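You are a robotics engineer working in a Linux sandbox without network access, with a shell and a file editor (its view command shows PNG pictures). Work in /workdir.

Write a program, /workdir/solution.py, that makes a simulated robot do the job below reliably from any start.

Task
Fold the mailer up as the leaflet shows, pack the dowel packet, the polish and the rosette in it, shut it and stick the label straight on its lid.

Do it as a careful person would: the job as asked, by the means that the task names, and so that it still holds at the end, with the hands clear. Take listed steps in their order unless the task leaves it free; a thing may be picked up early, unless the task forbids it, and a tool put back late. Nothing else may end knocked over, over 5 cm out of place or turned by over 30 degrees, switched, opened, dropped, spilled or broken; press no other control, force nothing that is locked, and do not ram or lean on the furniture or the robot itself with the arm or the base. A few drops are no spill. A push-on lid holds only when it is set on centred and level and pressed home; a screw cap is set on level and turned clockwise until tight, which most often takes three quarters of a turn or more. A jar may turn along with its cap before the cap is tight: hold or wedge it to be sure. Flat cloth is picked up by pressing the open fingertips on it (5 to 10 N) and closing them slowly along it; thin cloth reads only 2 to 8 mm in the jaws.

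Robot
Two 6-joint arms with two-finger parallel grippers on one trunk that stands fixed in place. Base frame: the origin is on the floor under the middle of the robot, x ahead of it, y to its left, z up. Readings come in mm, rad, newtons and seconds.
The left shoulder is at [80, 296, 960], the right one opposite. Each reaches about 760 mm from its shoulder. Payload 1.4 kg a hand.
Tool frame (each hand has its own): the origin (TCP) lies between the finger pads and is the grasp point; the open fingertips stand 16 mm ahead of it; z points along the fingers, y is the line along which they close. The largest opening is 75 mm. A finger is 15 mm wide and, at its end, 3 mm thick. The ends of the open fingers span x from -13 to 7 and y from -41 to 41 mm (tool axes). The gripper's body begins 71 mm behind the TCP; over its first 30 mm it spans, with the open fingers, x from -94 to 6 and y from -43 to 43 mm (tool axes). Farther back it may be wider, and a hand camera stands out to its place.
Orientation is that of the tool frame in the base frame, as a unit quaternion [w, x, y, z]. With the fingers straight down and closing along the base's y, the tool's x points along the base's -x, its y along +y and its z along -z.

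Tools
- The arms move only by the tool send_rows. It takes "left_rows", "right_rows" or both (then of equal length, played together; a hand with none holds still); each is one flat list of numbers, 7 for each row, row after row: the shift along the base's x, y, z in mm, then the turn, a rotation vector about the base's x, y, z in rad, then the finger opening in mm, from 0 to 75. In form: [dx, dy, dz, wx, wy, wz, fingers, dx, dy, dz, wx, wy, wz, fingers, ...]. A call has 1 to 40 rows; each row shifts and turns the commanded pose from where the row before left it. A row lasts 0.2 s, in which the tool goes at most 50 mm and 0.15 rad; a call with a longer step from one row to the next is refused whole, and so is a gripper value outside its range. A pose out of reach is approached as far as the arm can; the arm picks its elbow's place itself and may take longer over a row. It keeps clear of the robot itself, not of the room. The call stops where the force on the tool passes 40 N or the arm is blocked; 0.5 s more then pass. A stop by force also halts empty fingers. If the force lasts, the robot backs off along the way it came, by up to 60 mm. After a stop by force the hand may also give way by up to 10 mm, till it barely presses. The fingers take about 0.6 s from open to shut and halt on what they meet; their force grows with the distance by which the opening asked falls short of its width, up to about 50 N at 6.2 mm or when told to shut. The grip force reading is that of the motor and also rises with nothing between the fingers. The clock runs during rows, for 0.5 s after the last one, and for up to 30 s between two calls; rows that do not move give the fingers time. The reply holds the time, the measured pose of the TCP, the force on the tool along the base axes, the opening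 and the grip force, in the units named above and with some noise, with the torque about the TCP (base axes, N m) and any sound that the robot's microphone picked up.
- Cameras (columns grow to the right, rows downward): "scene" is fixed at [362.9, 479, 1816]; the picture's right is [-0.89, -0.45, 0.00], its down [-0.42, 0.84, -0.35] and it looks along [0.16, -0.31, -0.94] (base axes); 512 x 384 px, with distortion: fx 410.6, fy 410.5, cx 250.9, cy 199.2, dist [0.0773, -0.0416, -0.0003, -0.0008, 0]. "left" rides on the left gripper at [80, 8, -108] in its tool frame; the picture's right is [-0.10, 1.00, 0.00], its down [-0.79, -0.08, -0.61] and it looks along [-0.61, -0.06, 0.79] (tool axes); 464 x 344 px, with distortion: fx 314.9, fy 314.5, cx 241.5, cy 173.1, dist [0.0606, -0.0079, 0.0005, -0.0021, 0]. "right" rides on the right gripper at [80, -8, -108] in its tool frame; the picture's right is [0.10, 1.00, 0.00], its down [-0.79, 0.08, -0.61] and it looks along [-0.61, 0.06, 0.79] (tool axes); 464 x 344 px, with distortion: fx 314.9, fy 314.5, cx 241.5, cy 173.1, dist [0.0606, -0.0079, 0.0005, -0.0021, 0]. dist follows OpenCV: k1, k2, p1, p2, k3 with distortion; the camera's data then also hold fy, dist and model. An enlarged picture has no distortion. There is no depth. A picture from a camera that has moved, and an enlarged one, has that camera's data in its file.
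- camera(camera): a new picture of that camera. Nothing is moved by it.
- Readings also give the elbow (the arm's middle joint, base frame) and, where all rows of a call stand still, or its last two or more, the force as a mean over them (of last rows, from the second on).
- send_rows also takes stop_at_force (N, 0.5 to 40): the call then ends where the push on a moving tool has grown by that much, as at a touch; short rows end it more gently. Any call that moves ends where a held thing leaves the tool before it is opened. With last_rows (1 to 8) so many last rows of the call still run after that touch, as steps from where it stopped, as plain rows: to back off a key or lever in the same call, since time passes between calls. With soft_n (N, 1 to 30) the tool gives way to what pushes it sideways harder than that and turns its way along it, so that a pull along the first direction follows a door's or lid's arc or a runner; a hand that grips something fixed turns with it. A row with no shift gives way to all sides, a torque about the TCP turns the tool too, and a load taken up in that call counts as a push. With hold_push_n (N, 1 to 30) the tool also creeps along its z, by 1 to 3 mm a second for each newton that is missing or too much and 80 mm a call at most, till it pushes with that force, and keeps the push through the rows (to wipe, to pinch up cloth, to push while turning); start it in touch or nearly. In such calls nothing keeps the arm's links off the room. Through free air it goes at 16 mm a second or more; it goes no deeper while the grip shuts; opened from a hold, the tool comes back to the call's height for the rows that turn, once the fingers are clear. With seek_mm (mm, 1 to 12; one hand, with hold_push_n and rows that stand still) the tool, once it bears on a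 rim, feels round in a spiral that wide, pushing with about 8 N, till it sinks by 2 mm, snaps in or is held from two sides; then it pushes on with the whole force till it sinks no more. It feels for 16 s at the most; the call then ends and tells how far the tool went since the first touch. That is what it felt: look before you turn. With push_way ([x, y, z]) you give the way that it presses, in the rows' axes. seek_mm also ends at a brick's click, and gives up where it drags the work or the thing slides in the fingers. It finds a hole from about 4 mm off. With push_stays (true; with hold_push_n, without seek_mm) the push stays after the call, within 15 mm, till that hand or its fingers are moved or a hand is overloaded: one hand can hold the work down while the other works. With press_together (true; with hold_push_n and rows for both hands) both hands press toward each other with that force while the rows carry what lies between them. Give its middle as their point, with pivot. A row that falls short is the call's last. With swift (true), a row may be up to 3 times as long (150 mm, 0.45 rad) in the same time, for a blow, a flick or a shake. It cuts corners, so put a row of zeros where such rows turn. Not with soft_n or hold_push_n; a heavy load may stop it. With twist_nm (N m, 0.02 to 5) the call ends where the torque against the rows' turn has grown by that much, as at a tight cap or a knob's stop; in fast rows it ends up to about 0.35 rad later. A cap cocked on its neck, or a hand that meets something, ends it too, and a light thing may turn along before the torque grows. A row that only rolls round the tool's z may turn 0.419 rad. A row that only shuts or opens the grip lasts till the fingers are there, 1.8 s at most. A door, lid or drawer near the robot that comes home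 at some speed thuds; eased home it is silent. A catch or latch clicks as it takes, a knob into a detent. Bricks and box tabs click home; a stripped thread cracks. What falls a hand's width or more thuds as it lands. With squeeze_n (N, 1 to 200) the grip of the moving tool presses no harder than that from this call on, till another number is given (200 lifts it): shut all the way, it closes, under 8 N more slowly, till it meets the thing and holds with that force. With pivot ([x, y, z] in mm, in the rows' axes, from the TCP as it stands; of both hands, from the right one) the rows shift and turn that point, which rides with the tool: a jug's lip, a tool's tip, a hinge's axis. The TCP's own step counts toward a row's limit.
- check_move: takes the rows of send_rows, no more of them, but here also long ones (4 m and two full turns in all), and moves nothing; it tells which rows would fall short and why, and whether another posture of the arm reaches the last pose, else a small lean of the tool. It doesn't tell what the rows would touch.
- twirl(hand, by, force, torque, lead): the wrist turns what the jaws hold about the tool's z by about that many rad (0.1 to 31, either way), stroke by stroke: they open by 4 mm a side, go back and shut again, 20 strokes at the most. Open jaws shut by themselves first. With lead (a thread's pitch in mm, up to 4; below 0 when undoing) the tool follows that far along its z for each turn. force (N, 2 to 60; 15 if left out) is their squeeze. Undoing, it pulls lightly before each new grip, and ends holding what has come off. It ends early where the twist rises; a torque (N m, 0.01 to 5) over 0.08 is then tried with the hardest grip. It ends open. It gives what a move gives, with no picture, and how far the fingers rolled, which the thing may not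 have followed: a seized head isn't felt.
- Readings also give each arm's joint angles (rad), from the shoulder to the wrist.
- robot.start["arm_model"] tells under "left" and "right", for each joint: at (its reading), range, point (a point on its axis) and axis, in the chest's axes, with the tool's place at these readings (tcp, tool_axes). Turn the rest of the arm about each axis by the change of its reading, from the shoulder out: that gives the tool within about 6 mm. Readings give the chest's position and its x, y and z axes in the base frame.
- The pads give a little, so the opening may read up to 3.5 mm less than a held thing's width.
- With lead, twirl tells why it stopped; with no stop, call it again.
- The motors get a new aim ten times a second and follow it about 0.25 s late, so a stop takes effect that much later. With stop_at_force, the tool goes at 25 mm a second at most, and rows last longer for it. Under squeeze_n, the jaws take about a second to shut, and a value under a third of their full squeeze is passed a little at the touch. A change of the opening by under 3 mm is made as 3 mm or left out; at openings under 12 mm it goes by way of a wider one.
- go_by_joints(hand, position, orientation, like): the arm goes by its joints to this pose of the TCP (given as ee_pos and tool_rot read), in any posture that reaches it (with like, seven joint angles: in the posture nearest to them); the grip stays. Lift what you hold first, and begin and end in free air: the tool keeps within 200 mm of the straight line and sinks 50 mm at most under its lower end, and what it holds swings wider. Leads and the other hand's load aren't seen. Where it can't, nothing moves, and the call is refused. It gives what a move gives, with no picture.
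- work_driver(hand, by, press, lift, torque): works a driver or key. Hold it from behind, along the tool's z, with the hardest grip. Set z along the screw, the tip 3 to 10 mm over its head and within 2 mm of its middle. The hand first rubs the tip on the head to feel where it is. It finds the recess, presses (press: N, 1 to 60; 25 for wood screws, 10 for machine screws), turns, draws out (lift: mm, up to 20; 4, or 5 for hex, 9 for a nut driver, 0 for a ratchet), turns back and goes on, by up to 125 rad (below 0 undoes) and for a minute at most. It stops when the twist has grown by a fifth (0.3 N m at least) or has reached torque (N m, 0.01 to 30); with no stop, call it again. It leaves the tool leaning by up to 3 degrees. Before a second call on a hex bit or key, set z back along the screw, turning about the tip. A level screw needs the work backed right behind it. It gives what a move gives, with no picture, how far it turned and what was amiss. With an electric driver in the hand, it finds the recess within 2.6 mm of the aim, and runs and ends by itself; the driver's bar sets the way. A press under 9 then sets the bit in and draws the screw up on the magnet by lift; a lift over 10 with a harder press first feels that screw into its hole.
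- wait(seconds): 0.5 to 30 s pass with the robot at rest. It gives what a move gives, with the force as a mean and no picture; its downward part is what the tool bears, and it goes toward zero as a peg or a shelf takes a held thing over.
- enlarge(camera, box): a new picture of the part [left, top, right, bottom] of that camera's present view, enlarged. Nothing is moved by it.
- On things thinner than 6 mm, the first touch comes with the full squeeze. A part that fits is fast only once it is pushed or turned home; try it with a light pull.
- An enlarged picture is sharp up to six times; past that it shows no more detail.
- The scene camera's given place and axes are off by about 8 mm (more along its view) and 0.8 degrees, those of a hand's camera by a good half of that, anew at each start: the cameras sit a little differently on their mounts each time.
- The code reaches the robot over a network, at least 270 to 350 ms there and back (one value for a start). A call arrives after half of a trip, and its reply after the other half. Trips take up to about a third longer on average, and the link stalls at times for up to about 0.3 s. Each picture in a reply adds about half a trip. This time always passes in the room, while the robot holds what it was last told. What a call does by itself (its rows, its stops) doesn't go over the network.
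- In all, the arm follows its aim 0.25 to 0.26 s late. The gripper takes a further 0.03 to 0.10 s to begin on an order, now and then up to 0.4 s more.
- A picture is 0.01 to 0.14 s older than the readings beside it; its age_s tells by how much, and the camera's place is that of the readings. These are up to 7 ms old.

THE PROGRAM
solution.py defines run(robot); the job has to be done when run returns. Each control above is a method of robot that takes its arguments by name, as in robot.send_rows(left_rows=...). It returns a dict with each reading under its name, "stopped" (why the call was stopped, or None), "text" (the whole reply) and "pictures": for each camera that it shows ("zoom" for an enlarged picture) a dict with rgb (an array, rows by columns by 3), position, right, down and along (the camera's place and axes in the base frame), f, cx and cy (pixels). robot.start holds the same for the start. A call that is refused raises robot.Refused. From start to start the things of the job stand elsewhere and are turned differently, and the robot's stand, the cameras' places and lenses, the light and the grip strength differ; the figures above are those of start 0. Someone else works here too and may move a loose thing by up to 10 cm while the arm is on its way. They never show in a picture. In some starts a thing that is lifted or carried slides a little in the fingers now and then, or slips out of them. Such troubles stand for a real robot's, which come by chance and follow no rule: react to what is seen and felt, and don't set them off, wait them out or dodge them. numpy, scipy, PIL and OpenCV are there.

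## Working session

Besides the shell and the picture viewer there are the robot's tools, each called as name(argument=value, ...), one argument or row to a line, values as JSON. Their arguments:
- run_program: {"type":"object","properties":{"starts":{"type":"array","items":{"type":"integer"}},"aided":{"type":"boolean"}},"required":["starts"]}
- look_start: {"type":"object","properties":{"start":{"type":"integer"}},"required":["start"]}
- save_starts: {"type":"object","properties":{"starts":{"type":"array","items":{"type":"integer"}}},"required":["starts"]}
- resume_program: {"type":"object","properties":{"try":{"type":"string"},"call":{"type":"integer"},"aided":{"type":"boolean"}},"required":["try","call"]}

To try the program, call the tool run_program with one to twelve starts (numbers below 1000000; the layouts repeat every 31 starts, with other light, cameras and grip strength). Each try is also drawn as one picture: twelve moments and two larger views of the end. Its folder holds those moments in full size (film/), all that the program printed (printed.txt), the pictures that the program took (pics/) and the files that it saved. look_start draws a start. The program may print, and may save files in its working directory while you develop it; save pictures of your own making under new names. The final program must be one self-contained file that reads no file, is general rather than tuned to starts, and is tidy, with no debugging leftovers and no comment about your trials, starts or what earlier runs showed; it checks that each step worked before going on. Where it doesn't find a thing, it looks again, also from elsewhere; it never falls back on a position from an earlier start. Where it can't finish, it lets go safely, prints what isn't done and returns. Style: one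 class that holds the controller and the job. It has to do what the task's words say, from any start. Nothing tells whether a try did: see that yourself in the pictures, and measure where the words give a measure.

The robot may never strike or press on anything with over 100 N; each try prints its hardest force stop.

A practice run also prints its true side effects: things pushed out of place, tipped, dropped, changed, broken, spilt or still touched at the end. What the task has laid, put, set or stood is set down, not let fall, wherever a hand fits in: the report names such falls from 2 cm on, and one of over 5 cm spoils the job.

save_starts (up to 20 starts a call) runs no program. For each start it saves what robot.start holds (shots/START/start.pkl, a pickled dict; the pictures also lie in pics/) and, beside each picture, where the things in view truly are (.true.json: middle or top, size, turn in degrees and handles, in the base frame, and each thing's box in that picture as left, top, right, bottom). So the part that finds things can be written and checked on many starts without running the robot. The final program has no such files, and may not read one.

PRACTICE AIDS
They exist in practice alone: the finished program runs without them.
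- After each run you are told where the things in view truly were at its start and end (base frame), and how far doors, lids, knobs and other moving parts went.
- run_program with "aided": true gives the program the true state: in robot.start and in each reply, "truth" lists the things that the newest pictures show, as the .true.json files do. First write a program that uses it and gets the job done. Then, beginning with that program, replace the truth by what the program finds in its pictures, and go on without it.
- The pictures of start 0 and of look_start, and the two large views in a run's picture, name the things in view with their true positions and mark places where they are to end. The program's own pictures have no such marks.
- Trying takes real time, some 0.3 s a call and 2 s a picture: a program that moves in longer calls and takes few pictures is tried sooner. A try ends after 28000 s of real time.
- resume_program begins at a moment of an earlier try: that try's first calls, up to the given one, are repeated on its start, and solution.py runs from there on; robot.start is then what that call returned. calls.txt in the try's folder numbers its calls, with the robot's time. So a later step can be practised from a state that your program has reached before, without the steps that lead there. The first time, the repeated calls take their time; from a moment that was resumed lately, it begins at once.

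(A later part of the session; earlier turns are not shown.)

```bash
cd /workdir/dev; sed -n 325,422p src/10_head.py; sed -n 1,100p src/20_arm.py
```

```text
def card_points(angles):
    return np.concatenate([PANELS[name]["points"] @ R.T + t for name, (R, t) in panel_frames(angles).items()])


def touching(angles, name, point, R, lead):
    """Where a pad's tip is when its finger touches a panel's outer face near a point, and the way that it pushes.

    The finger is the one on the side of the tool's y given by lead; with lead 0 the fingers are shut."""
    axes, shift = panel_frames(angles)[name]
    finger = np.concatenate([FINGER * [1, side, 1] for side in ([lead] if lead else [1, -1])])
    points = finger @ R.T @ axes + point
    return axes @ (point - points[over(name, points), 2].max(initial=0) * Z) + shift, axes[:, 2]


def sole(R, opening=0.0):
    """How far the fingers' lowest corner lies below the middle of their tips."""
    return -min(((FINGER * [1, s, 1] + s * opening / 2 * Y) @ R[2]).min() for s in (1, -1))


def span(rest):
    """How far a crease that rests at an angle bends on before it gives way."""
    return max(rest, 0) * (1 / KEEPS - 1) + GIVE


def spring(name, rest, angle):
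    """The moment with which a crease resists at an angle."""
    return PANELS[name]["moment"] * np.clip((angle - rest) / span(rest), 0.02, 1)


def sprung(angle):
    """The angle to which a crease springs back from this one."""
    return KEEPS * (angle - GIVE)


def bowed(angles, names, point, push):
    """The angles of the creases between a push on a point and the crease that it works on."""
    panels = {name: PANELS[name] for name in names}
    return {name: angles[name] + span(angles[name]) * min(push * (point - p["hinge"]) @ p["out"] / p["moment"], 1)
            for name, p in panels.items()}


def needed_press(holds, tips, forces):
    """How hard each of some points must be held down, for the mailer neither to slide nor to tip under these pushes."""
    twist = np.abs(cross(tips - holds[:, None], forces)[..., 2]) / np.where(np.abs(holds[:, :1]) < 93.2, 90, 45)
    press = (forces[:, 2] + (np.linalg.norm(forces[:, :2], axis=1) + twist) / 0.55).max(1)
    for way, edge in ((X, 93.2), (-X, 93.2), (Y, 51.6), (-Y, 51.6)):
        tipping = (forces[:, 2] * (edge - tips @ way) + forces @ way * tips[:, 2]).max()
        lever = edge - holds @ way
        hinged = tipping + forces[:, 2].max() * 60 * (lever < -53) - 65
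        press = np.maximum(press, np.where(lever > 0, (tipping - 50) / np.maximum(lever, 1), hinged))
    return press


def side_wall(side, outer, bend):
    """A side wall's three angles, from the first and the sum of the other two."""
    top = np.interp(bend, (0, 75, 180), (0, 72, 83))
    return {f"{side} outer wall": outer, f"{side} wall top": top, f"{side} inner wall": bend - top}


def bend_of(angles, side):
    return angles[f"{side} wall top"] + angles[f"{side} inner wall"]


def locked(angles, side):
    return angles[f"{side} outer wall"] > 80 and bend_of(angles, side) > 160


def stop(tip, R, opening=0.0, folds=None, force=0 * Z):
    """A pose on a hand's way in the box's frame, with the folds that have changed by then and the push it takes."""
    return dict(tip=tip, R=R, opening=opening, folds=folds or {}, force=force)


def fold(name, lay_out, action, *outcomes):
    """A step of the folding: its name, what lays out its work, its action, and the angles that should or may come of it."""
    return name, lay_out, action, outcomes


def cast(origin, directions, frames):
    """The panel that each ray meets first (-1 for none), and how far off."""
    first, distance = np.full(len(directions), -1), np.full(len(directions), 1e5)
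    for name, (R, t) in frames.items():
        o, d = (origin - t) @ R, directions @ R
        far = ((CARD if o[2] > CARD / 2 else 0) - o[2]) / np.where(d[:, 2] == 0, 1e-9, d[:, 2])
        hit = over(name, o + far[:, None] * d) & (far > 0) & (far < distance)
        first[hit], distance[hit] = NAMES.index(name), far[hit]
    return first, distance


def box_frame(place):
    return turn(Z, place[2]), vec(place[0], place[1], TABLE)


class Failure(Exception):
    """A step that could not be done."""


class MailerJob:
    """The controller of both arms, and the job."""

    def __init__(self, robot):
        self.robot = robot
        self.now = robot.start
        self.lens = robot.start["pictures"]
        self.rng = np.random.default_rng(0)
        self.chain, self.mount, self.fix, self.apex = {}, {}, {}, {}
        self.aim, self.command, self.friction, self.doubt, self.way, self.grip = {}, {}, {}, {}, {}, {}
        self.scene_fix, self.corrected = np.zeros(6), {hand: 0 * Z for hand in SIDES}
        self.sightings, self.away = [], list(SIDES)
        self.place, self.angles = None, dict.fromkeys(NAMES[1:], 0.0)
        self.best, self.tries, self.clicks = dict(self.angles), Counter(), 0
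        self.edge, self.end, self.clutter, self.things = 0.0, -1000.0, np.zeros((0, 3)), {}
        self.label, self.feeder, self.packed = None, np.zeros((0, 3)), {}
        self.map_room()
        for hand in SIDES:
            self.chain[hand] = self.read_chain(robot.start["arm_model"][hand])
            self.fix[hand] = np.zeros(len(ARM_ERRORS))
            self.chain[hand]["zero"] += self.chain[hand]["at"] - self.solve(hand, *self.true_pose(
                hand, self.chain[hand]["at"])[:2])[0]
            self.fix[hand] = ARM_USUAL.copy()
            self.aim[hand], self.command[hand] = self.joints(hand), self.joints(hand)
            self.friction[hand], self.doubt[hand], self.way[hand] = FRICTION.copy(), np.diag(DOUBT ** 2), np.zeros(6)
            self.grip[hand] = 75.0
            p, R = self.forward(hand, self.aim[hand])[:2]
            self.mount[hand] = R.T @ (self.lens[hand]["position"] - p), R.T @ camera_axes(self.lens[hand])

    # ---------------------------------------------------------------- kinematics

    def read_chain(self, model):
        lift = vec(*self.now["chest position"]).round(-1)
        axes, points = unit(np.array(model["axis"], float)[JOINTS]), np.array(model["point"])[JOINTS] + lift
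        u, _, vt = np.linalg.svd(np.array(model["tool_axes"], float).T)
        tcp, wrist = np.array(model["tcp"]) + lift, points[4] + axes[4] * dot(points[5] - points[4], axes[4])
        foot = vec(*points[0, :2], points[1, 2])
        return dict(at=np.array(model["at"])[JOINTS], range=np.array(model["range"])[JOINTS], point=points, axis=axes,
                    tcp=tcp, R=u @ vt, foot=foot, hand=(tcp - wrist) @ u @ vt + TIP, zero=np.zeros(6),
                    sign=np.where([1, 0, 0, 0, 1, 1], -np.sign(axes[0, 2]), 1),
                    bones=np.linalg.norm(np.diff([foot, *points[1:4], wrist], axis=0), axis=1))

    def forward(self, hand, q):
        """TCP pose by the motors' model, with the joints' points and axes."""
        c = self.chain[hand]
        R, t, points, axes = np.eye(3), np.zeros(3), [], []
        for point, axis, angle in zip(c["point"], c["axis"], q - c["at"]):
            points.append(R @ point + t)
            axes.append(R @ axis)
            R = R @ exp(axis * angle)
            t = points[-1] - R @ point
        return R @ c["tcp"] + t, R @ c["R"], np.array(points), np.array(axes)

    def true_pose(self, hand, q, fix=None):
        """Fingertip pose with the calibration applied, and its Jacobian."""
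        fix = self.fix[hand] if fix is None else fix
        p, R, points, axes = self.forward(hand, q + fix[:6])
        sag = fix[18:21] * levers(p, R, points, axes) / 100
        move = sag @ cross(axes[1:4], p - points[1:4]) + fix[21:25] @ unit(np.diff(points[:5], axis=0))
        tilt = exp(fix[9:12])
        R = tilt @ exp(sag @ axes[1:4]) @ R
        tip = tilt @ (p + move - MIDDLE) + MIDDLE + fix[6:9] + R @ TIP
        return tip, R, np.vstack([cross(axes, p + R @ TIP - points).T, axes.T])

    def solve(self, hand, tips, Rs):
        """Rough joint angles for many poses at once, and how far they keep from the joints' limits."""
        c, fix = self.chain[hand], self.fix[hand]
        tilt, (offset, upper, fore, knuckle) = exp(fix[9:12]), c["bones"] + fix[21:25]
        Rs = tilt.T @ Rs
        w = (tips - MIDDLE - fix[6:9]) @ tilt + MIDDLE - Rs @ c["hand"] - c["foot"]
        out = unit(w * [1, 1, 0])
        side, z = cross(Z, out), Rs[..., 2]
        pitch = np.arctan2(dot(z, out), z[..., 2]) % (2 * np.pi)
        r, h = dot(w, out) - offset - knuckle * np.sin(pitch), w[..., 2] - knuckle * np.cos(pitch)
        bend = np.arccos(np.clip((r * r + h * h - upper ** 2 - fore ** 2) / (2 * upper * fore), -1, 1))
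        lean = np.arctan2(r, h) - np.arctan2(fore * np.sin(bend), upper + fore * np.cos(bend))
        q = np.stack([-np.arctan2(out[..., 1], out[..., 0]), lean, bend, pitch - lean - bend,
                      np.arcsin(np.clip(dot(z, side), -1, 1)),
                      np.arctan2(-dot(Rs[..., 0], side), dot(Rs[..., 1], side))], -1)
        q = q * c["sign"] + c["zero"] - fix[:6]
        low, high = c["range"].T
        return q, np.minimum(np.minimum(q - low, high - q).min(-1), bend - 0.3)

    def balls(self, hand, q, opening):
        """Centres of the balls that cover an arm, for many joint angles at once."""
        c, fix = self.chain[hand], self.fix[hand]
        a = np.moveaxis((q + fix[:6] - c["zero"]) * c["sign"], -1, 0)[..., None]
        out = X * np.cos(a[0]) - Y * np.sin(a[0])
        side = cross(Z, out)
        bones = c["bones"] + fix[21:25]
        points = [c["foot"] + bones[0] * out]
        for length, pitch in zip(bones[1:], np.cumsum(a[1:4], 0)):
            along = out * np.sin(pitch) + Z * np.cos(pitch)
            points.append(points[-1] + length * along)
        z, y = along * np.cos(a[4]) + side * np.sin(a[4]), side * np.cos(a[4]) - along * np.sin(a[4])
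        y = y * np.cos(a[5]) + cross(y, z) * np.sin(a[5])
        local = HAND[:, :3] + c["hand"] + np.multiply.outer(opening, HAND[:, 3])[..., None] * Y / 2
        links = [points[i] + u * (points[i + 1] - points[i]) + off * cross(along, side) for i, u, off, _ in ARM]
        centres = np.concatenate([points[3][..., None, :] + local @ np.stack([cross(y, z), y, z], -2),
                                  np.stack(links, -2)], -2)
```

```bash
cd /workdir/dev; cat src/50_plan.py
```

```text
    # ---------------------------------------------------------------- planning

    def lay_out(self, angles, script, choices, holds=None):
        """All the ways of a piece of work, one for each (drawback, settings), and all holds for the other hand."""
        ways = [script(*settings) for _, *settings in choices]
        cards = [card_points({**angles, **s["folds"]}) for s in ways[0]]
        work = {key: np.array([[s[key] for s in way] for way in ways], float) for key in ("tip", "R", "opening", "force")}
        return dict(work, settings=choices, ways=ways, cards=[cKDTree(card) for card in cards], hands=list(SIDES),
                    cost=np.array([choice[0] for choice in choices], float), holds=holds and self.clear_of(*holds, cards))

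    @staticmethod
    def presses(areas, count=12000):
        """Ways to press on one of some areas, each given by its x and y limits and its drawback; and their level."""
        rng = np.random.default_rng(1)
        opening = rng.choice((0.0, 36.0, 62.0), count)
        angles = rng.uniform((0, -58, -180), (360, 58, 180), (count, 3))
        angles[opening > 0, 2] = 0
        Rs = Rotation.from_euler("ZYZ", angles, degrees=True).as_matrix() @ DOWN
        area, half = np.array(areas, float)[rng.integers(len(areas), size=count)], np.abs(Rs[:, :2, 1].T * opening / 2).T
        low, high = np.sort(area[:, :4].reshape(-1, 2, 2)).transpose(2, 0, 1) + [half, -half]
        tips = np.c_[low + rng.random((count, 2)) * (high - low), [CARD + sole(R) for R in Rs]]
        holds = dict(tip=np.stack([tips, tips + 10 * Z - 35 * Rs[..., 2]], 1), R=np.stack([Rs, Rs], 1),
                     opening=np.c_[opening, opening], cost=np.abs(angles[:, 1]) / 15 + area[:, 4] + 2 * (opening == 0))
        return {key: value[(high >= low).all(1)] for key, value in holds.items()}, 9

    @staticmethod
    def clamps(lid=None):
        """Ways to hold the finished tray by a wall, or a lid with this frame by an edge, between the jaws; and their level."""
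        if lid:
            found = [(lid[0] @ vec(s * 66, y, CARD / 2) + lid[1], -85 * R[:, 2], R, abs(slope - 35) / 10 + (165 - y) / 10)
                     for s, y, slope, flip in product((1, -1), (145, 155, 165), range(15, 60, 10), (1, -1))
                     for R in [lid[0] @ tool_axes(vec(-s * cos(slope), -sin(slope), 0), flip * Z)]]
        else:
            spots = [(vec(x, y, 40), X) for x, y in product((-89.7, 89.7), (-28, -12))]
            spots += [(vec(x, -51.6, 40), Y) for x in (-50, -28, 28, 50)]
            found = [(tip, 25 * (Z - R[:, 2]), R, abs(lean) / 20) for (tip, across), lean, flip in
                     product(spots, range(-50, 51, 10), (1, -1)) for R in [pusher(across, 0, lean, flip)]]
        tips, backs, Rs, costs = (np.array(part) for part in zip(*found))
        return dict(tip=np.stack([tips, tips + backs], 1), R=np.stack([Rs, Rs], 1), opening=np.full((len(tips), 2), CLAMP),
                    cost=costs), 300 if lid else 60

    @staticmethod
    def clear_of(holds, level, cards):
        """Those of some holds that keep clear of the card as it moves, and of all of it above their level."""
        swept = cKDTree(np.unique(np.concatenate(cards).round(), axis=0))
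        local = HAND[:, :3] + np.multiply.outer(holds["opening"][:, 0] / 2, HAND[:, 3])[..., None] * Y
        balls = holds["tip"][:, :, None] + (local @ holds["R"][:, 0].transpose(0, 2, 1))[:, None]
        gap = swept.query(balls, distance_upper_bound=80)[0] - CARD / 2 + TOUCH[:len(HAND)] - HAND[:, 4]
        moving = [card[np.abs(card - cards[0]).max(1) > 1] for card in cards]
        moving = cKDTree(np.concatenate(moving + [cards[0][cards[0][:, 2] > level]]))
        fingers = moving.query(balls[:, :, :22], distance_upper_bound=40)[0] - HAND[:22, 4]
        k = np.flatnonzero((gap.min((1, 2)) > 4) & (fingers.min((1, 2)) > 5))[:700]
        return dict({key: value[k] for key, value in holds.items()}, cards=[swept, swept])

    def rate(self, hand, options, place):
        """The options that this hand can do at a place: their numbers, their room to spare and the arm's balls."""
        M, origin = box_frame(place)
        q, slack = self.solve(hand, origin + options["tip"] @ M.T, M @ options["R"])
        k = np.flatnonzero(slack.min(1) > 0.07)
        balls = self.balls(hand, q[k], options["opening"][k])
        spare = 80 * slack[k].min(1)
        for i, card in enumerate(options["cards"]):
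            spare = np.minimum(spare, self.gaps(balls[:, i], card, place, touch=TOUCH).min(1))
        return k[spare > 3], spare[spare > 3], balls[spare > 3]

    def choose(self, work, place):
        """The best hand, way and hold for a piece of work at a place, or None."""
        holds, best, (M, origin) = work["holds"], dict(score=-np.inf), box_frame(place)
        for hand in work["hands"]:
            k, spare, balls = self.rate(hand, work, place)
            if len(k) and holds:
                j, free, others = self.rate(OTHER[hand], holds, place)
                free = np.minimum(free, origin[0] + holds["tip"][j, 0] @ M[0] - self.edge - 5)
                if not len(j):
                    continue
                first = np.argsort(holds["cost"][j] - np.minimum(free, 15))[:300]
                j, free, others = j[first], free[first], others[first]
            merits = np.minimum(spare, 15) - work["cost"][k]
            for i in np.argsort(-merits)[:12]:
                plan = dict(settings=work["settings"][k[i]], hand=hand, way=work["ways"][k[i]], score=merits[i])
                if merits[i] <= best["score"]:
                    break
                if not holds:
                    best = plan
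                    continue
                path, radii = balls[i].reshape(-1, 3), np.tile(RADII, len(balls[i]))
                apart = (cdist(others[:, 0].reshape(-1, 3), path) - radii).min(1).reshape(len(j), -1)
                apart = np.minimum((apart - RADII).min(1) - 6, free)
                pressed = holds["opening"][j, 0] != CLAMP
                press = pressed * needed_press(holds["tip"][j, 0], work["tip"][k[i]], work["force"][k[i]])
                scores = merits[i] + np.minimum(apart, 15) - 15 - holds["cost"][j] - np.maximum(press - 9, 0)
                scores[(apart < 3) | (press > 24)] = -np.inf
                for n in np.argsort(-scores)[:8]:
                    if scores[n] <= best["score"]:
                        break
                    hold = [stop(tip, holds["R"][j[n], 0], holds["opening"][j[n], 0]) for tip in holds["tip"][j[n]]]
                    force = pressed[n] * np.clip(1.7 * press[n], 15, 22)
                    sunk = self.sunk(OTHER[hand], origin + M @ hold[0]["tip"], M @ hold[0]["R"], force)
                    if ((np.minimum(self.clearance(sunk), (cdist(sunk, path) - radii).min(1)) - RADII)[22:UPPER_ARM] > 0).all():
                        best = dict(plan, hold=hold, press=force, score=scores[n])
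        return best if "way" in best else None

    def sunk(self, hand, tip, R, force):
        """The balls of an arm as it is commanded in order to press down: the robot keeps these clear of itself."""
        q = self.solve(hand, tip, R)[0]
        return self.balls(hand, q - force * self.true_pose(hand, q)[2][2] / STIFFNESS, 0.0)

    def handles(self):
        """Grips by which the mailer can be slid: a press on its base, the raised front wall's notch, or that wall."""
        angle = self.angles["front wall"]
        if angle < 14:
            return [stop(vec(0, y, CARD + 3), None) for y in (0, -75)]
        if angle < 60:
            notch = PANELS["front wall"]["hinge"] + turn(X, -angle) @ vec(0, -46.5, 0)
            return [stop(notch + R @ vec(-7, 0, 8), R, 17) for roll, pitch in product((0, -16, 16), (-18, 0, 18))
                    for R in [turn(Y, roll) @ turn(X, pitch) @ tool_axes(-Z, X)]]
        return [stop(vec(x, -51.6, 36), turn(Y, lean) @ pusher(Y, 0, 0, flip), 24) for flip in SIDES.values()
                for x, lean in ((-30, 0), (30, 25), (-30, -25))]

    def handle_pose(self, hand, grip, Ms, origins):
        tips = origins + Ms @ grip["tip"]
        return tips, reaching(self.chain[hand]["foot"], tips) if grip["R"] is None else Ms @ grip["R"]

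    def routes(self):
        """All places to which the mailer can be slid, what that costs, and a function that gives the legs there."""
        axes = [self.place[i] + step * np.arange(np.floor((low - self.place[i]) / step), (high - self.place[i]) / step + 1)
                for i, (low, high, step) in enumerate([(self.edge - 20, 580, 15), (-130, 440, 15)])]
        axes.append(self.place[2] + 7.5 * np.arange(48))
        cells = np.stack(np.meshgrid(*axes, indexing="ij"), -1)
        shape, cells = cells.shape[:3], cells.reshape(-1, 3)
        start = np.abs(cells - self.place).sum(1).argmin()
        Ms, origins = Rotation.from_euler("z", cells[:, 2:], degrees=True).as_matrix(), cells * [1, 1, 0] + TABLE * Z

        card = card_points(self.angles)
        balance = Ms[:, 0] @ card.mean(0) + origins[:, 0] - self.edge
        clearance = np.minimum(balance - 20, 30)
        rim = np.concatenate([PANELS[name]["rim"] @ R.T + t for name, (R, t) in panel_frames(self.angles).items()])
        for point in rim[np.unique(np.round(rim / 20), axis=0, return_index=True)[1]]:
            points = Ms @ point + origins
            clearance = np.minimum(clearance, self.clearance(points) - 3)
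        valid = np.flatnonzero(clearance >= min(10, clearance[start] - 2))

        tree, edges = cKDTree(card), []
        modes = [(hand, grip) for hand, grip in product(SIDES, self.handles())
                 if grip["R"] is None or (tree.query(grip["tip"] + HAND[22:, :3] @ grip["R"].T)[0] > HAND[22:, 4] + 6).all()]
        size, number = len(cells), np.arange(len(cells)).reshape(shape)
        for m, (hand, grip) in enumerate(modes, 1):
            tips, Rs = self.handle_pose(hand, grip, Ms[valid], origins[valid])
            q, slack = self.solve(hand, tips, Rs)
            slack = np.minimum(slack, self.solve(hand, tips - 45 * Rs[..., 2], Rs)[1])
            k = (slack > 0.08) & ((grip["R"] is not None) | (cells[valid, 2] == cells[start, 2]))
            k &= (grip["R"] is not None) | (origins[valid, 0] + Ms[valid, 0] @ grip["tip"] > self.edge + 15)
            balls = self.balls(hand, q[k], grip["opening"])
            wrist = (balls[:, len(HAND):][:, :3] - origins[valid[k], None]) @ Ms[valid[k]]
            k[k] = (self.gaps(balls, touch=TOUCH).min(1) > 5) & (tree.query(wrist, distance_upper_bound=52)[0] > 52).all(1)
            usable = np.zeros(size, bool)
            usable[valid[k]] = True
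            here = valid[k]
            edges += [(here, here + m * size, np.full(len(here), 300.0 + m)), (here + m * size, here, np.ones(len(here)))]
            for step in product((-1, 0, 1), repeat=3):
                there = np.roll(number, step, (0, 1, 2)).ravel()[here]
                ok = usable[there] & (np.abs(cells[there] - cells[here])[:, :2].max(1) < 16) & any(step)
                weight = np.linalg.norm(np.multiply(step, (15, 15, 20))) * (1 + (30 - clearance[there[ok]]) / 10)
                edges.append((here[ok] + m * size, there[ok] + m * size, weight))
        a, b, weight = (np.concatenate(part) for part in zip(*edges))
        cost, previous = dijkstra(csr_matrix((weight, (a, b)), ((len(modes) + 1) * size,) * 2), indices=start,
                                  return_predecessors=True)
        k = np.flatnonzero(np.isfinite(cost[:size]) & (clearance > 14) & (balance > 50))

        def first_leg(i):
            nodes = [k[i]]
            if k[i] == start:
                return None
            while nodes[0] != start:
                nodes.insert(0, previous[nodes[0]])
            nodes = np.array(nodes[1:])
            end = np.flatnonzero(nodes < size)[0]
            path = cells[nodes[:end] % size]
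            path[:, 2] = np.unwrap(path[:, 2], period=360)
            return *modes[nodes[0] // size - 1], path

        return cells[k], cost[k] + 15 * (30 - clearance[k]), first_leg

    def best_place(self, works, places, costs):
        """The number of the place that suits the first piece of work and as many of the next as can be."""
        pool = self.rng.permutation(len(places))[:2500]
        Ms = Rotation.from_euler("z", places[pool, 2:], degrees=True).as_matrix()
        origins, ease, going = places[pool] * [1, 1, 0] + TABLE * Z, -costs[pool] / 1500, np.ones(len(pool), bool)
        for work in works:
            few, best = self.rng.permutation(len(work["ways"]))[:40], np.zeros(len(pool))
            tips, Rs = work["tip"][few, 1::3], work["R"][few, 1::3]
            for hand in work["hands"]:
                slack = self.solve(hand, origins[going, None, None] + np.einsum("pij,wsj->pwsi", Ms[going], tips),
                                   Ms[going, None, None] @ Rs)[1].min(2)
                best[going] = np.maximum(best[going], np.clip(slack - 0.05, 0, 0.2).sum(1))
            going &= best > 0
            ease += going * (2 + np.minimum(best, 2) / 2)
        tried, best = [], (0, None)
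        for i in pool[np.argsort(-ease)]:
            if len(tried) >= (40 if best[0] > 50 * len(works) else 120):
                break
            if any(np.abs(np.r_[places[i, :2] - p[:2], 3 * wrap(places[i, 2] - p[2])]).max() < 25 for p in tried):
                continue
            tried.append(places[i])
            total = -costs[i] / 150
            for n, work in enumerate(works):
                plan = total + 75 * (len(works) - n) > best[0] and self.choose(work, places[i])
                if not plan:
                    break
                total += 60 + plan["score"]
            if total > best[0]:
                best = total, i
        self.note("best", best[0], len(works), len(tried))
        return best[1]
```

```bash
cd /workdir/dev; cat src/60_fold.py
```

```text
    # ---------------------------------------------------------------- the ways of the fingers

    @staticmethod
    def base_area(xs=(-70, 70), ys=(-36, 36)):
        return [(*xs, *ys, 0)]

    @staticmethod
    def side_areas(angles):
        """Where the side walls can be held down while they lie flat."""
        return [(s * inner, s * outer, -38, 38, drawback) for side, s in SIDES.items()
                for inner, outer, drawback in ((103, 140, 2), (158, 190, 3))
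                if angles[f"{side} outer wall"] < 4 and bend_of(angles, side) < 8]

    def scoop_work(self, angles, name):
        """The pad of an open finger catches the far edge of a row of flat panels and lifts them round a crease."""
        panel = PANELS[name]
        push, reach = -panel["out"], ROWS[name][1]

        def script(across, lean, flip):
            R = pusher(push, 5, lean, flip)
            hinge = (panel["hinge"] + across * panel["axis"] + flip * 35 * R[:, 1]) * [1, 1, 0] + sole(R, 70) * Z
            way = [stop(hinge - (reach + 5) * push + height * Z, R, 70) for height in (40, 0)]
            for angle in np.linspace(0, 40, 6):
                tipped = turn(panel["axis"], angle)
                force = tipped @ (5 * push + (angle > 0) * panel["moment"] / reach * Z)
                way.append(stop(hinge - reach * tipped @ push, R, 70, {name: angle}, force))
            return way

        choices = [(abs(lean) / 8, *rest, lean, flip) for *rest, lean, flip in
                   product((-27, 27), (-24, -12, 0, 12, 24), (1, -1))]
        return self.lay_out(angles, script, choices, self.presses(self.base_area()))

    def crease_work(self, angles, side):
        """The shut fingers raise a side wall, bend its upper part over the ears and press that down outside them."""
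        s, names = SIDES[side], [f"{side} {part}" for part in ("outer wall", "wall top", "inner wall")]
        # The three creases' angles, the fingertips' distance from the last one, and their push.
        marks = [(92, 20, 6, 34, 1.5), (92, 38, 8, 36, 2), (92, 56, 10, 34, 2), (92, 70, 10, 28, 2), (80, 83, 10, 24, 2.5),
                 (66, 93, 10, 22, 2.5), (50, 102, 10, 22, 2.5), (34, 110, 10, 22, 2.5), (17, 120, 10, 22, 3), (2, 134, 10, 22, 3)]

        def script(across, tilt, lean, flip):
            way = self.swing_way(angles, names[0], 88, -s * across, (tilt, -10), lean, flip)
            R = pusher(-s * X, 17, lean, flip)
            for *folds, reach, push in marks:
                folds = dict(zip(names, folds))
                tip, normal = touching({**angles, **folds}, names[2], vec(s * (153 + reach), across, 0), R, 0)
                way.append(stop(tip, R, 0, folds, push * normal))
            return way + [stop(tip - 25 * normal, R), stop(tip - 25 * normal + 25 * s * X + 20 * Z, R)]

        choices = [(lean / 10 + (45 - tilt) / 5 + abs(y) / 12, y, tilt, -s * lean, flip) for y, tilt, lean, flip in
                   product((-24, -12, 0), (45, 35), (5, 15, 25, 35), (1, -1))]
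        return self.lay_out(angles, script, choices, self.presses(self.base_area((-10 * s, -70 * s))))

    def notch_work(self, angles):
        """The fingers spread in the front wall's notch and lift the wall."""
        hinge = PANELS["front wall"]["hinge"]

        def script(share, lean, flip):
            R = pusher(X, 0, lean, flip)
            way = [stop(vec(0, -105, height), R) for height in (40, 0)]
            for angle in np.linspace(0, 45, 6):
                tipped = turn(X, -angle)
                grip = hinge + tipped @ (-46 * Y)
                held = turn(X, -share * angle)
                way.append(stop(grip + held @ vec(0, -6.4, -1.5), held @ R, 18, {"front wall": angle},
                                tipped @ Z * min(angle / 8, 1) * PANELS["front wall"]["moment"] / 46))
            return way

        choices = [(10 * (0.6 - share) + abs(lean) / 3, share, lean, flip)
                   for share, lean, flip in product((0.6, 0.4, 0.2), (-2, -8, -15), (1, -1))]
        return self.lay_out(angles, script, choices, self.presses(self.base_area(ys=(-30, 15))))

    @staticmethod
    def swing_way(angles, name, top, across, tilts, lean, flip):
        """The shut fingers go under the end of a raised row of panels and push it round its first crease."""
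        panel, rest, (last, length, near) = PANELS[name], angles[name], ROWS[name]
        way = []
        for angle in rest + (top - rest) * np.linspace(0, 1, int((top - rest) / 14) + 3) ** 1.2:
            reach = np.interp(angle, (75, 120), (length - 13, near))
            point = (panel["hinge"] + across * panel["axis"] + reach * panel["out"]) * [1, 1, 0]
            chain = [n for n in PANELS[last]["chain"]
                     if name in PANELS[n]["chain"] and (point - PANELS[n]["hinge"]) @ panel["out"] > 0]
            R = pusher(-panel["out"], np.interp(angle, (45, 130), tilts), lean, flip)
            push = spring(name, rest, angle) / (reach + 3)
            folds = {**bowed(angles, chain[:-1], point, push), name: angle}
            tip, normal = touching({**angles, **folds}, chain[0], point, R, 0)
            tip[2] = max(tip[2], 1.5 + sole(R))
            way.append(stop(tip, R, 0, folds, push * normal))
        first = way[0]
        outside = first["tip"] + np.interp(rest, (15, 60), (26, 14)) * panel["out"] + 14 * max(-cos(rest), 0) * Z
        return [stop(outside + 45 * Z + 8 * panel["out"], first["R"]), stop(outside, first["R"])] + way

    def swing_work(self, angles, name, top):
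        areas = self.side_areas(angles) + ([] if top > 130 else self.base_area())
        offsets = (-75, -30, 30, 75) if name == "front wall" else (-52, 0, 52)
        choices = [(abs(lean) / 10 + abs(tilts[0] - 45) / 5, across, tilts, lean, flip) for across, tilts, lean, flip in
                   product(offsets, ((45, 45), (45, 20), (35, 0)), (-35, -15, 0, 15, 35), (1, -1))]
        return self.lay_out(angles, lambda *settings: self.swing_way(angles, name, top, *settings), choices, self.presses(areas))

    @staticmethod
    def upright(angles):
        """How far the back wall may rise without bringing the wings into the way of a side wall that is still straight."""
        straight = any(bend_of(angles, side) < 55 for side in SIDES)
        return max(89 - 0.53 * angles["lid"], 80) if straight else 90

    def upright_work(self, angles, name):
        """A creased wall that has been pushed back is pushed upright: the back wall by way of a wing of its lid."""
        if name == "front wall":
            return self.swing_work(angles, name, 93)

        def script(side, tilt, lean, flip):
            R, way = pusher(-Y, tilt, -SIDES[side] * lean, flip), []
            for angle in np.linspace(angles[name] - 3, self.upright(angles) + 1, 6):
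                tip, normal = touching({**angles, name: angle}, f"{side} wing", vec(SIDES[side] * 106, 165, 0), R, 0)
                way.append(stop(tip, R, 0, {name: angle}, 0.4 * normal))
            return [stop(way[0]["tip"] + 10 * Y - back * R[:, 2], R) for back in (45, 0)] + way

        choices = [(abs(lean - 50) / 10, side, tilt, lean, flip)
                   for side, tilt, lean, flip in product(SIDES, (-10, 5, 20, 35), (20, 35, 50, 65), (1, -1))]
        return self.lay_out(angles, script, choices, self.presses(self.base_area() + self.side_areas(angles)))

    def flap_work(self, angles, name, top):
        """The shut fingers sweep an ear or a wing round toward the panel that bears it, which gives way a little."""
        panel, rest, wall = PANELS[name], angles[name], PANELS[name]["parent"]
        point, inward = vec(panel["hinge"][0], 1.05 * panel["hinge"][1], 0) + 31 * panel["out"], -PANELS[wall]["out"]
        gives = (13, 0, -17) if wall == "lid" else (6, 0, -10)
        steps = [{name: angle, wall: angles[wall] + np.interp(angle - rest, (0, 15), (0, 1))
                  * np.interp(angle, (20, 90, 150), gives)} for angle in np.linspace(rest, top, 10)]

        def script(slope, veer, roll):
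            way = []
            for folds in steps:
                R = tool_axes(-panel["out"] * cos(slope) - Z * sin(slope), inward) @ turn(Z, roll)
                R = turn(cross(panel["out"], inward), np.interp(folds[name], (30, 130), veer)) @ R
                tip, normal = touching({**angles, **folds}, name, point, R, 0)
                way.append(stop(tip, R, 0, folds, normal * spring(name, rest, folds[name]) / 31))
            first = way[0]
            outside = first["tip"] + 10 * (panel["out"] * sin(rest) - inward * cos(rest))
            return [stop(outside - back * first["R"][:, 2], first["R"]) for back in (55, 0)] + way

        slopes = (15, 25, 35, 45) if wall == "lid" else (30, 42, 55, 70)
        choices = [(abs(slope - slopes[2]) / 15 + abs(veer[0]) / 10 + (roll % 180 > 0), slope, veer, roll) for slope, veer, roll
                   in product(slopes, ((0, 0), (0, 30), (-20, -20), (-20, 10), (15, 35)), range(0, 360, 45))]
        return self.lay_out(angles, script, choices,
                            self.clamps() if wall == "lid" else self.presses(self.base_area() + self.side_areas(angles)))

    def roll_work(self, angles, side):
        """One finger raises a creased side wall and backs it, while the other pushes its inner part over and down."""
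        s, names = SIDES[side], [f"{side} {part}" for part in ("outer wall", "wall top", "inner wall")]
        outer, top, inner = (angles[name] for name in names)
        # The two upper creases' angles, the pad's distance from the last one, the hand's tilt, the push.
        steps = [*np.linspace((top, inner, 38, 32, 0), (80, 70, 43, 10, 2.2), 6),
                 (76, 86, 38, 5, 2.4), (68, 104, 32, 0, 2.4), (64, 116, 27, 0, 2.4)]

        def script(across, tilt, lean, flip):
            way = []
            for angle in np.linspace(outer - 3, 88, 5):
                R = pusher(-s * X, np.interp(angle, (50, 88), (tilt, 35)), lean, flip)
                pad, normal = touching({**angles, names[0]: angle}, names[0], vec(s * 137, across, 0), R, -flip)
                way.append(stop(pad + flip * 36 * R[:, 1], R, 72, {names[0]: angle}, normal * (angle - outer) / 35))
            for *folds, reach, slant, push in steps:
                R, folds = pusher(-s * X, slant, lean, flip), dict(zip(names, (89, *folds)))
                pad, normal = touching({**angles, **folds}, names[2], vec(s * (153 + reach), across, 0), R, flip)
                opening = (max(95 - s * pad[0], 0) + 1) / cos(slant)
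                way.append(stop(pad - flip * opening / 2 * R[:, 1], R, opening, folds, normal * push - 1.5 * s * X))
            first, way[5]["tip"] = way[0], way[5]["tip"] + 10 * Z
            start = [stop(first["tip"] + 8 * s * X - back * first["R"][:, 2], first["R"], 72) for back in (50, 0)]
            return start + way + [stop(way[-1]["tip"] - 55 * R[:, 2], R, 24, folds)]

        choices = [(lean / 10 + abs(y) / 12 + (45 - tilt) / 5, y, tilt, -s * lean, flip) for y, tilt, lean, flip in
                   product((-24, -12, 0, 12), (45, 35), (5, 15, 25, 35), (1, -1))]
        return self.lay_out(angles, script, choices, self.presses(self.base_area((-10 * s, -70 * s))))

    def tuck_work(self, angles, top):
        """While the other hand holds the lid, the shut fingers push the tuck round."""
        rest = angles["tuck"]

        def script(across, tilts, lean, flip):
            way = []
            for angle in np.linspace(rest, top, 11):
                R, folds = pusher(Y, np.interp(angle, (20, 120), tilts), lean, flip), {"tuck": angle}
                tip, normal = touching({**angles, **folds}, "tuck", vec(across, 238, 0), R, 0)
                way.append(stop(tip, R, 0, folds, normal * spring("tuck", rest, angle) / 36))
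            outside = way[0]["tip"] - 12 * unit(way[0]["force"])
            return [stop(outside + height * Z, way[0]["R"]) for height in (45, 0)] + way

        choices = [(abs(lean) / 10 + abs(across) / 20 + tilts[0] / 5, across, tilts, lean, flip) for across, tilts, lean, flip in
                   product((-30, 0, 30), ((-10, 10), (5, 15), (20, 25)), (-30, -15, 0, 15, 30), (1, -1))]
        return self.lay_out(angles, script, choices, self.clamps(panel_frames(angles)["lid"]))

    def shut_work(self, angles):
        """One finger pushes the lid down while the other bends the tuck in, so that it passes inside the front wall."""
        lid, tuck = angles["lid"], angles["tuck"]
        # The lid's and the tuck's angles, a pad's distance from the crease between them, the opening if only one touches.
        marks = [(lid - 8, tuck, 16, 66), *((a, tuck, 16 + a / 6, 66) for a in np.linspace(lid, max(lid, 42), 4)),
                 (48, (tuck + 122) / 2, 32, 0), (53, 122, 29, 0), (59, 122, 27, 0), (65, 120, 26, 0), (70, 116, 25, 0),
                 (71, 100, 32, 56), (80, 96, 26, 56), (89, 90, 22, 56)]

        def script(across, tilts, lean, flip):
            way = []
            for lid, tuck, reach, opening in marks:
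                folds = {"lid": lid + 90 - angles["back wall"] * (lid > 44) - 90 * (lid <= 44), "tuck": tuck}
                frames, R = panel_frames({**angles, **folds}), pusher(Y, np.interp(lid, (25, 55), tilts), lean, flip)
                (top, on_top), (front, on_front), closing = frames["lid"], frames["tuck"], flip * R[:, 1]
                force = top[:, 2] * spring("lid", angles["lid"], folds["lid"]) / 75
                if opening:
                    tip = top @ vec(across, 204 - reach, 0) + on_top - opening / 2 * closing
                else:
                    pad, push = front @ vec(across, 204 + reach, 0) + on_front, spring("tuck", angles["tuck"], tuck) / reach
                    opening = (on_top - pad) @ top[:, 2] / (closing @ top[:, 2])
                    tip, force = pad + opening / 2 * closing, force + push * (front[:, 2] + 0.3 * top[:, 2])
                way.append(stop(tip - 7 * abs(sin(lean)) * R[:, 2], R, opening, folds, force))
            return [{**way[0], "tip": way[0]["tip"] + 45 * Z}] + way + [{**way[-1], "tip": tip + 50 * Z}]

        choices = [(abs(lean) / 5 + abs(tilts[1] - 25) / 5, 0, tilts, lean, flip) for tilts, lean, flip in
                   product(((0, 15), (5, 25), (15, 30)), (-20, -10, 0, 10, 20), (1, -1))]
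        return self.lay_out(angles, script, choices)

    def grips(self, name):
        """Headings and leans in which the right hand can take a thing off the table, with their room to spare."""
        thing, (length, width, _) = self.things[name], THINGS[name]
        found = np.array(list(product(thing["yaw"] + np.arange(0, 360, 90 if width else 15), range(10, 61, 5))))
        tips, Rs = (np.array(part) for part in zip(*(grip_pose(thing["middle"] * [1, 1, 0] + TABLE * Z, *grip) for grip in found)))
        q, slack = self.solve("right", np.stack([tips, tips + 70 * Z], 1), Rs[:, None])
        self.map_room(without=name)
        gaps = self.gaps(self.balls("right", q, 72.0), *self.surroundings("right")[:2]) + 9 * (np.arange(len(RADII)) < 6)
        self.map_room()
        spare = np.minimum(gaps.min((1, 2)), 60 * slack.min(1) - 3)
        return found[spare > 2], np.minimum(spare[spare > 2], 10)

    def pack_work(self, angles, name):
        """The right hand, leaning away from the lid, sets a thing down in the tray, clear of what is packed."""
        (length, width, height), (grips, spare), rng = THINGS[name], self.grips(name), np.random.default_rng(2)
        if not len(grips):
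            raise Failure(f"the {name} is out of reach")
        card, packed = cKDTree(card_points(angles)), cKDTree(np.concatenate([[1e3 * Z], *self.packed.values()]))

        def script(x, y, heading, lean, grip, yaw):
            tip, R = grip_pose(vec(x, y, CARD + 1 + length / 2 * abs(sin(lean - grip[1]))), heading, lean)
            opening = (length if abs(cos(yaw - heading)) > 0.5 or not width else width) + 9
            return [stop(tip + share * (Z - lean / 90 * Y), R, opening) for share in (95, 65, 40, 20, 0)]

        choices = []
        for n in rng.integers(len(grips), size=1500):
            x, y, heading, lean = rng.normal((*SPOTS[name], 0, grips[n, 1]), (6, 4, 12 if width else 20, 8))
            settings = x, y, heading, lean, grips[n], heading + self.things[name]["yaw"] - grips[n, 0]
            way, body = script(*settings), block((x, y), THINGS[name], settings[-1]) + (CARD - TABLE) * Z
            balls = np.array([s["tip"] + (HAND[:, :3] + np.outer(HAND[:, 3], Y) * s["opening"] / 2) @ s["R"].T for s in way])
            over_floor = balls[..., 2] > 15
            gap = min((card.query(balls)[0] - HAND[:, 4])[over_floor].min(), (packed.query(balls)[0] - HAND[:, 4]).min() + 3,
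                      packed.query(body)[0].min(), *(np.r_[70, 49] - body[:, :2].max(0)), *(body[:, :2].min(0) + [70, 46]))
            if gap > 0 and abs(lean - grips[n, 1]) < 16:
                choices.append((20 - 2 * min(gap, 6) - spare[n] / 2 + abs(lean - grips[n, 1]) / 5
                                + np.hypot(*(vec(x, y) - SPOTS[name])) / 4 - 5, *settings))
        if not choices:
            raise Failure(f"there is no room for the {name}")
        return dict(self.lay_out(angles, script, sorted(choices, key=lambda choice: choice[0])[:120]), hands=["right"])
```

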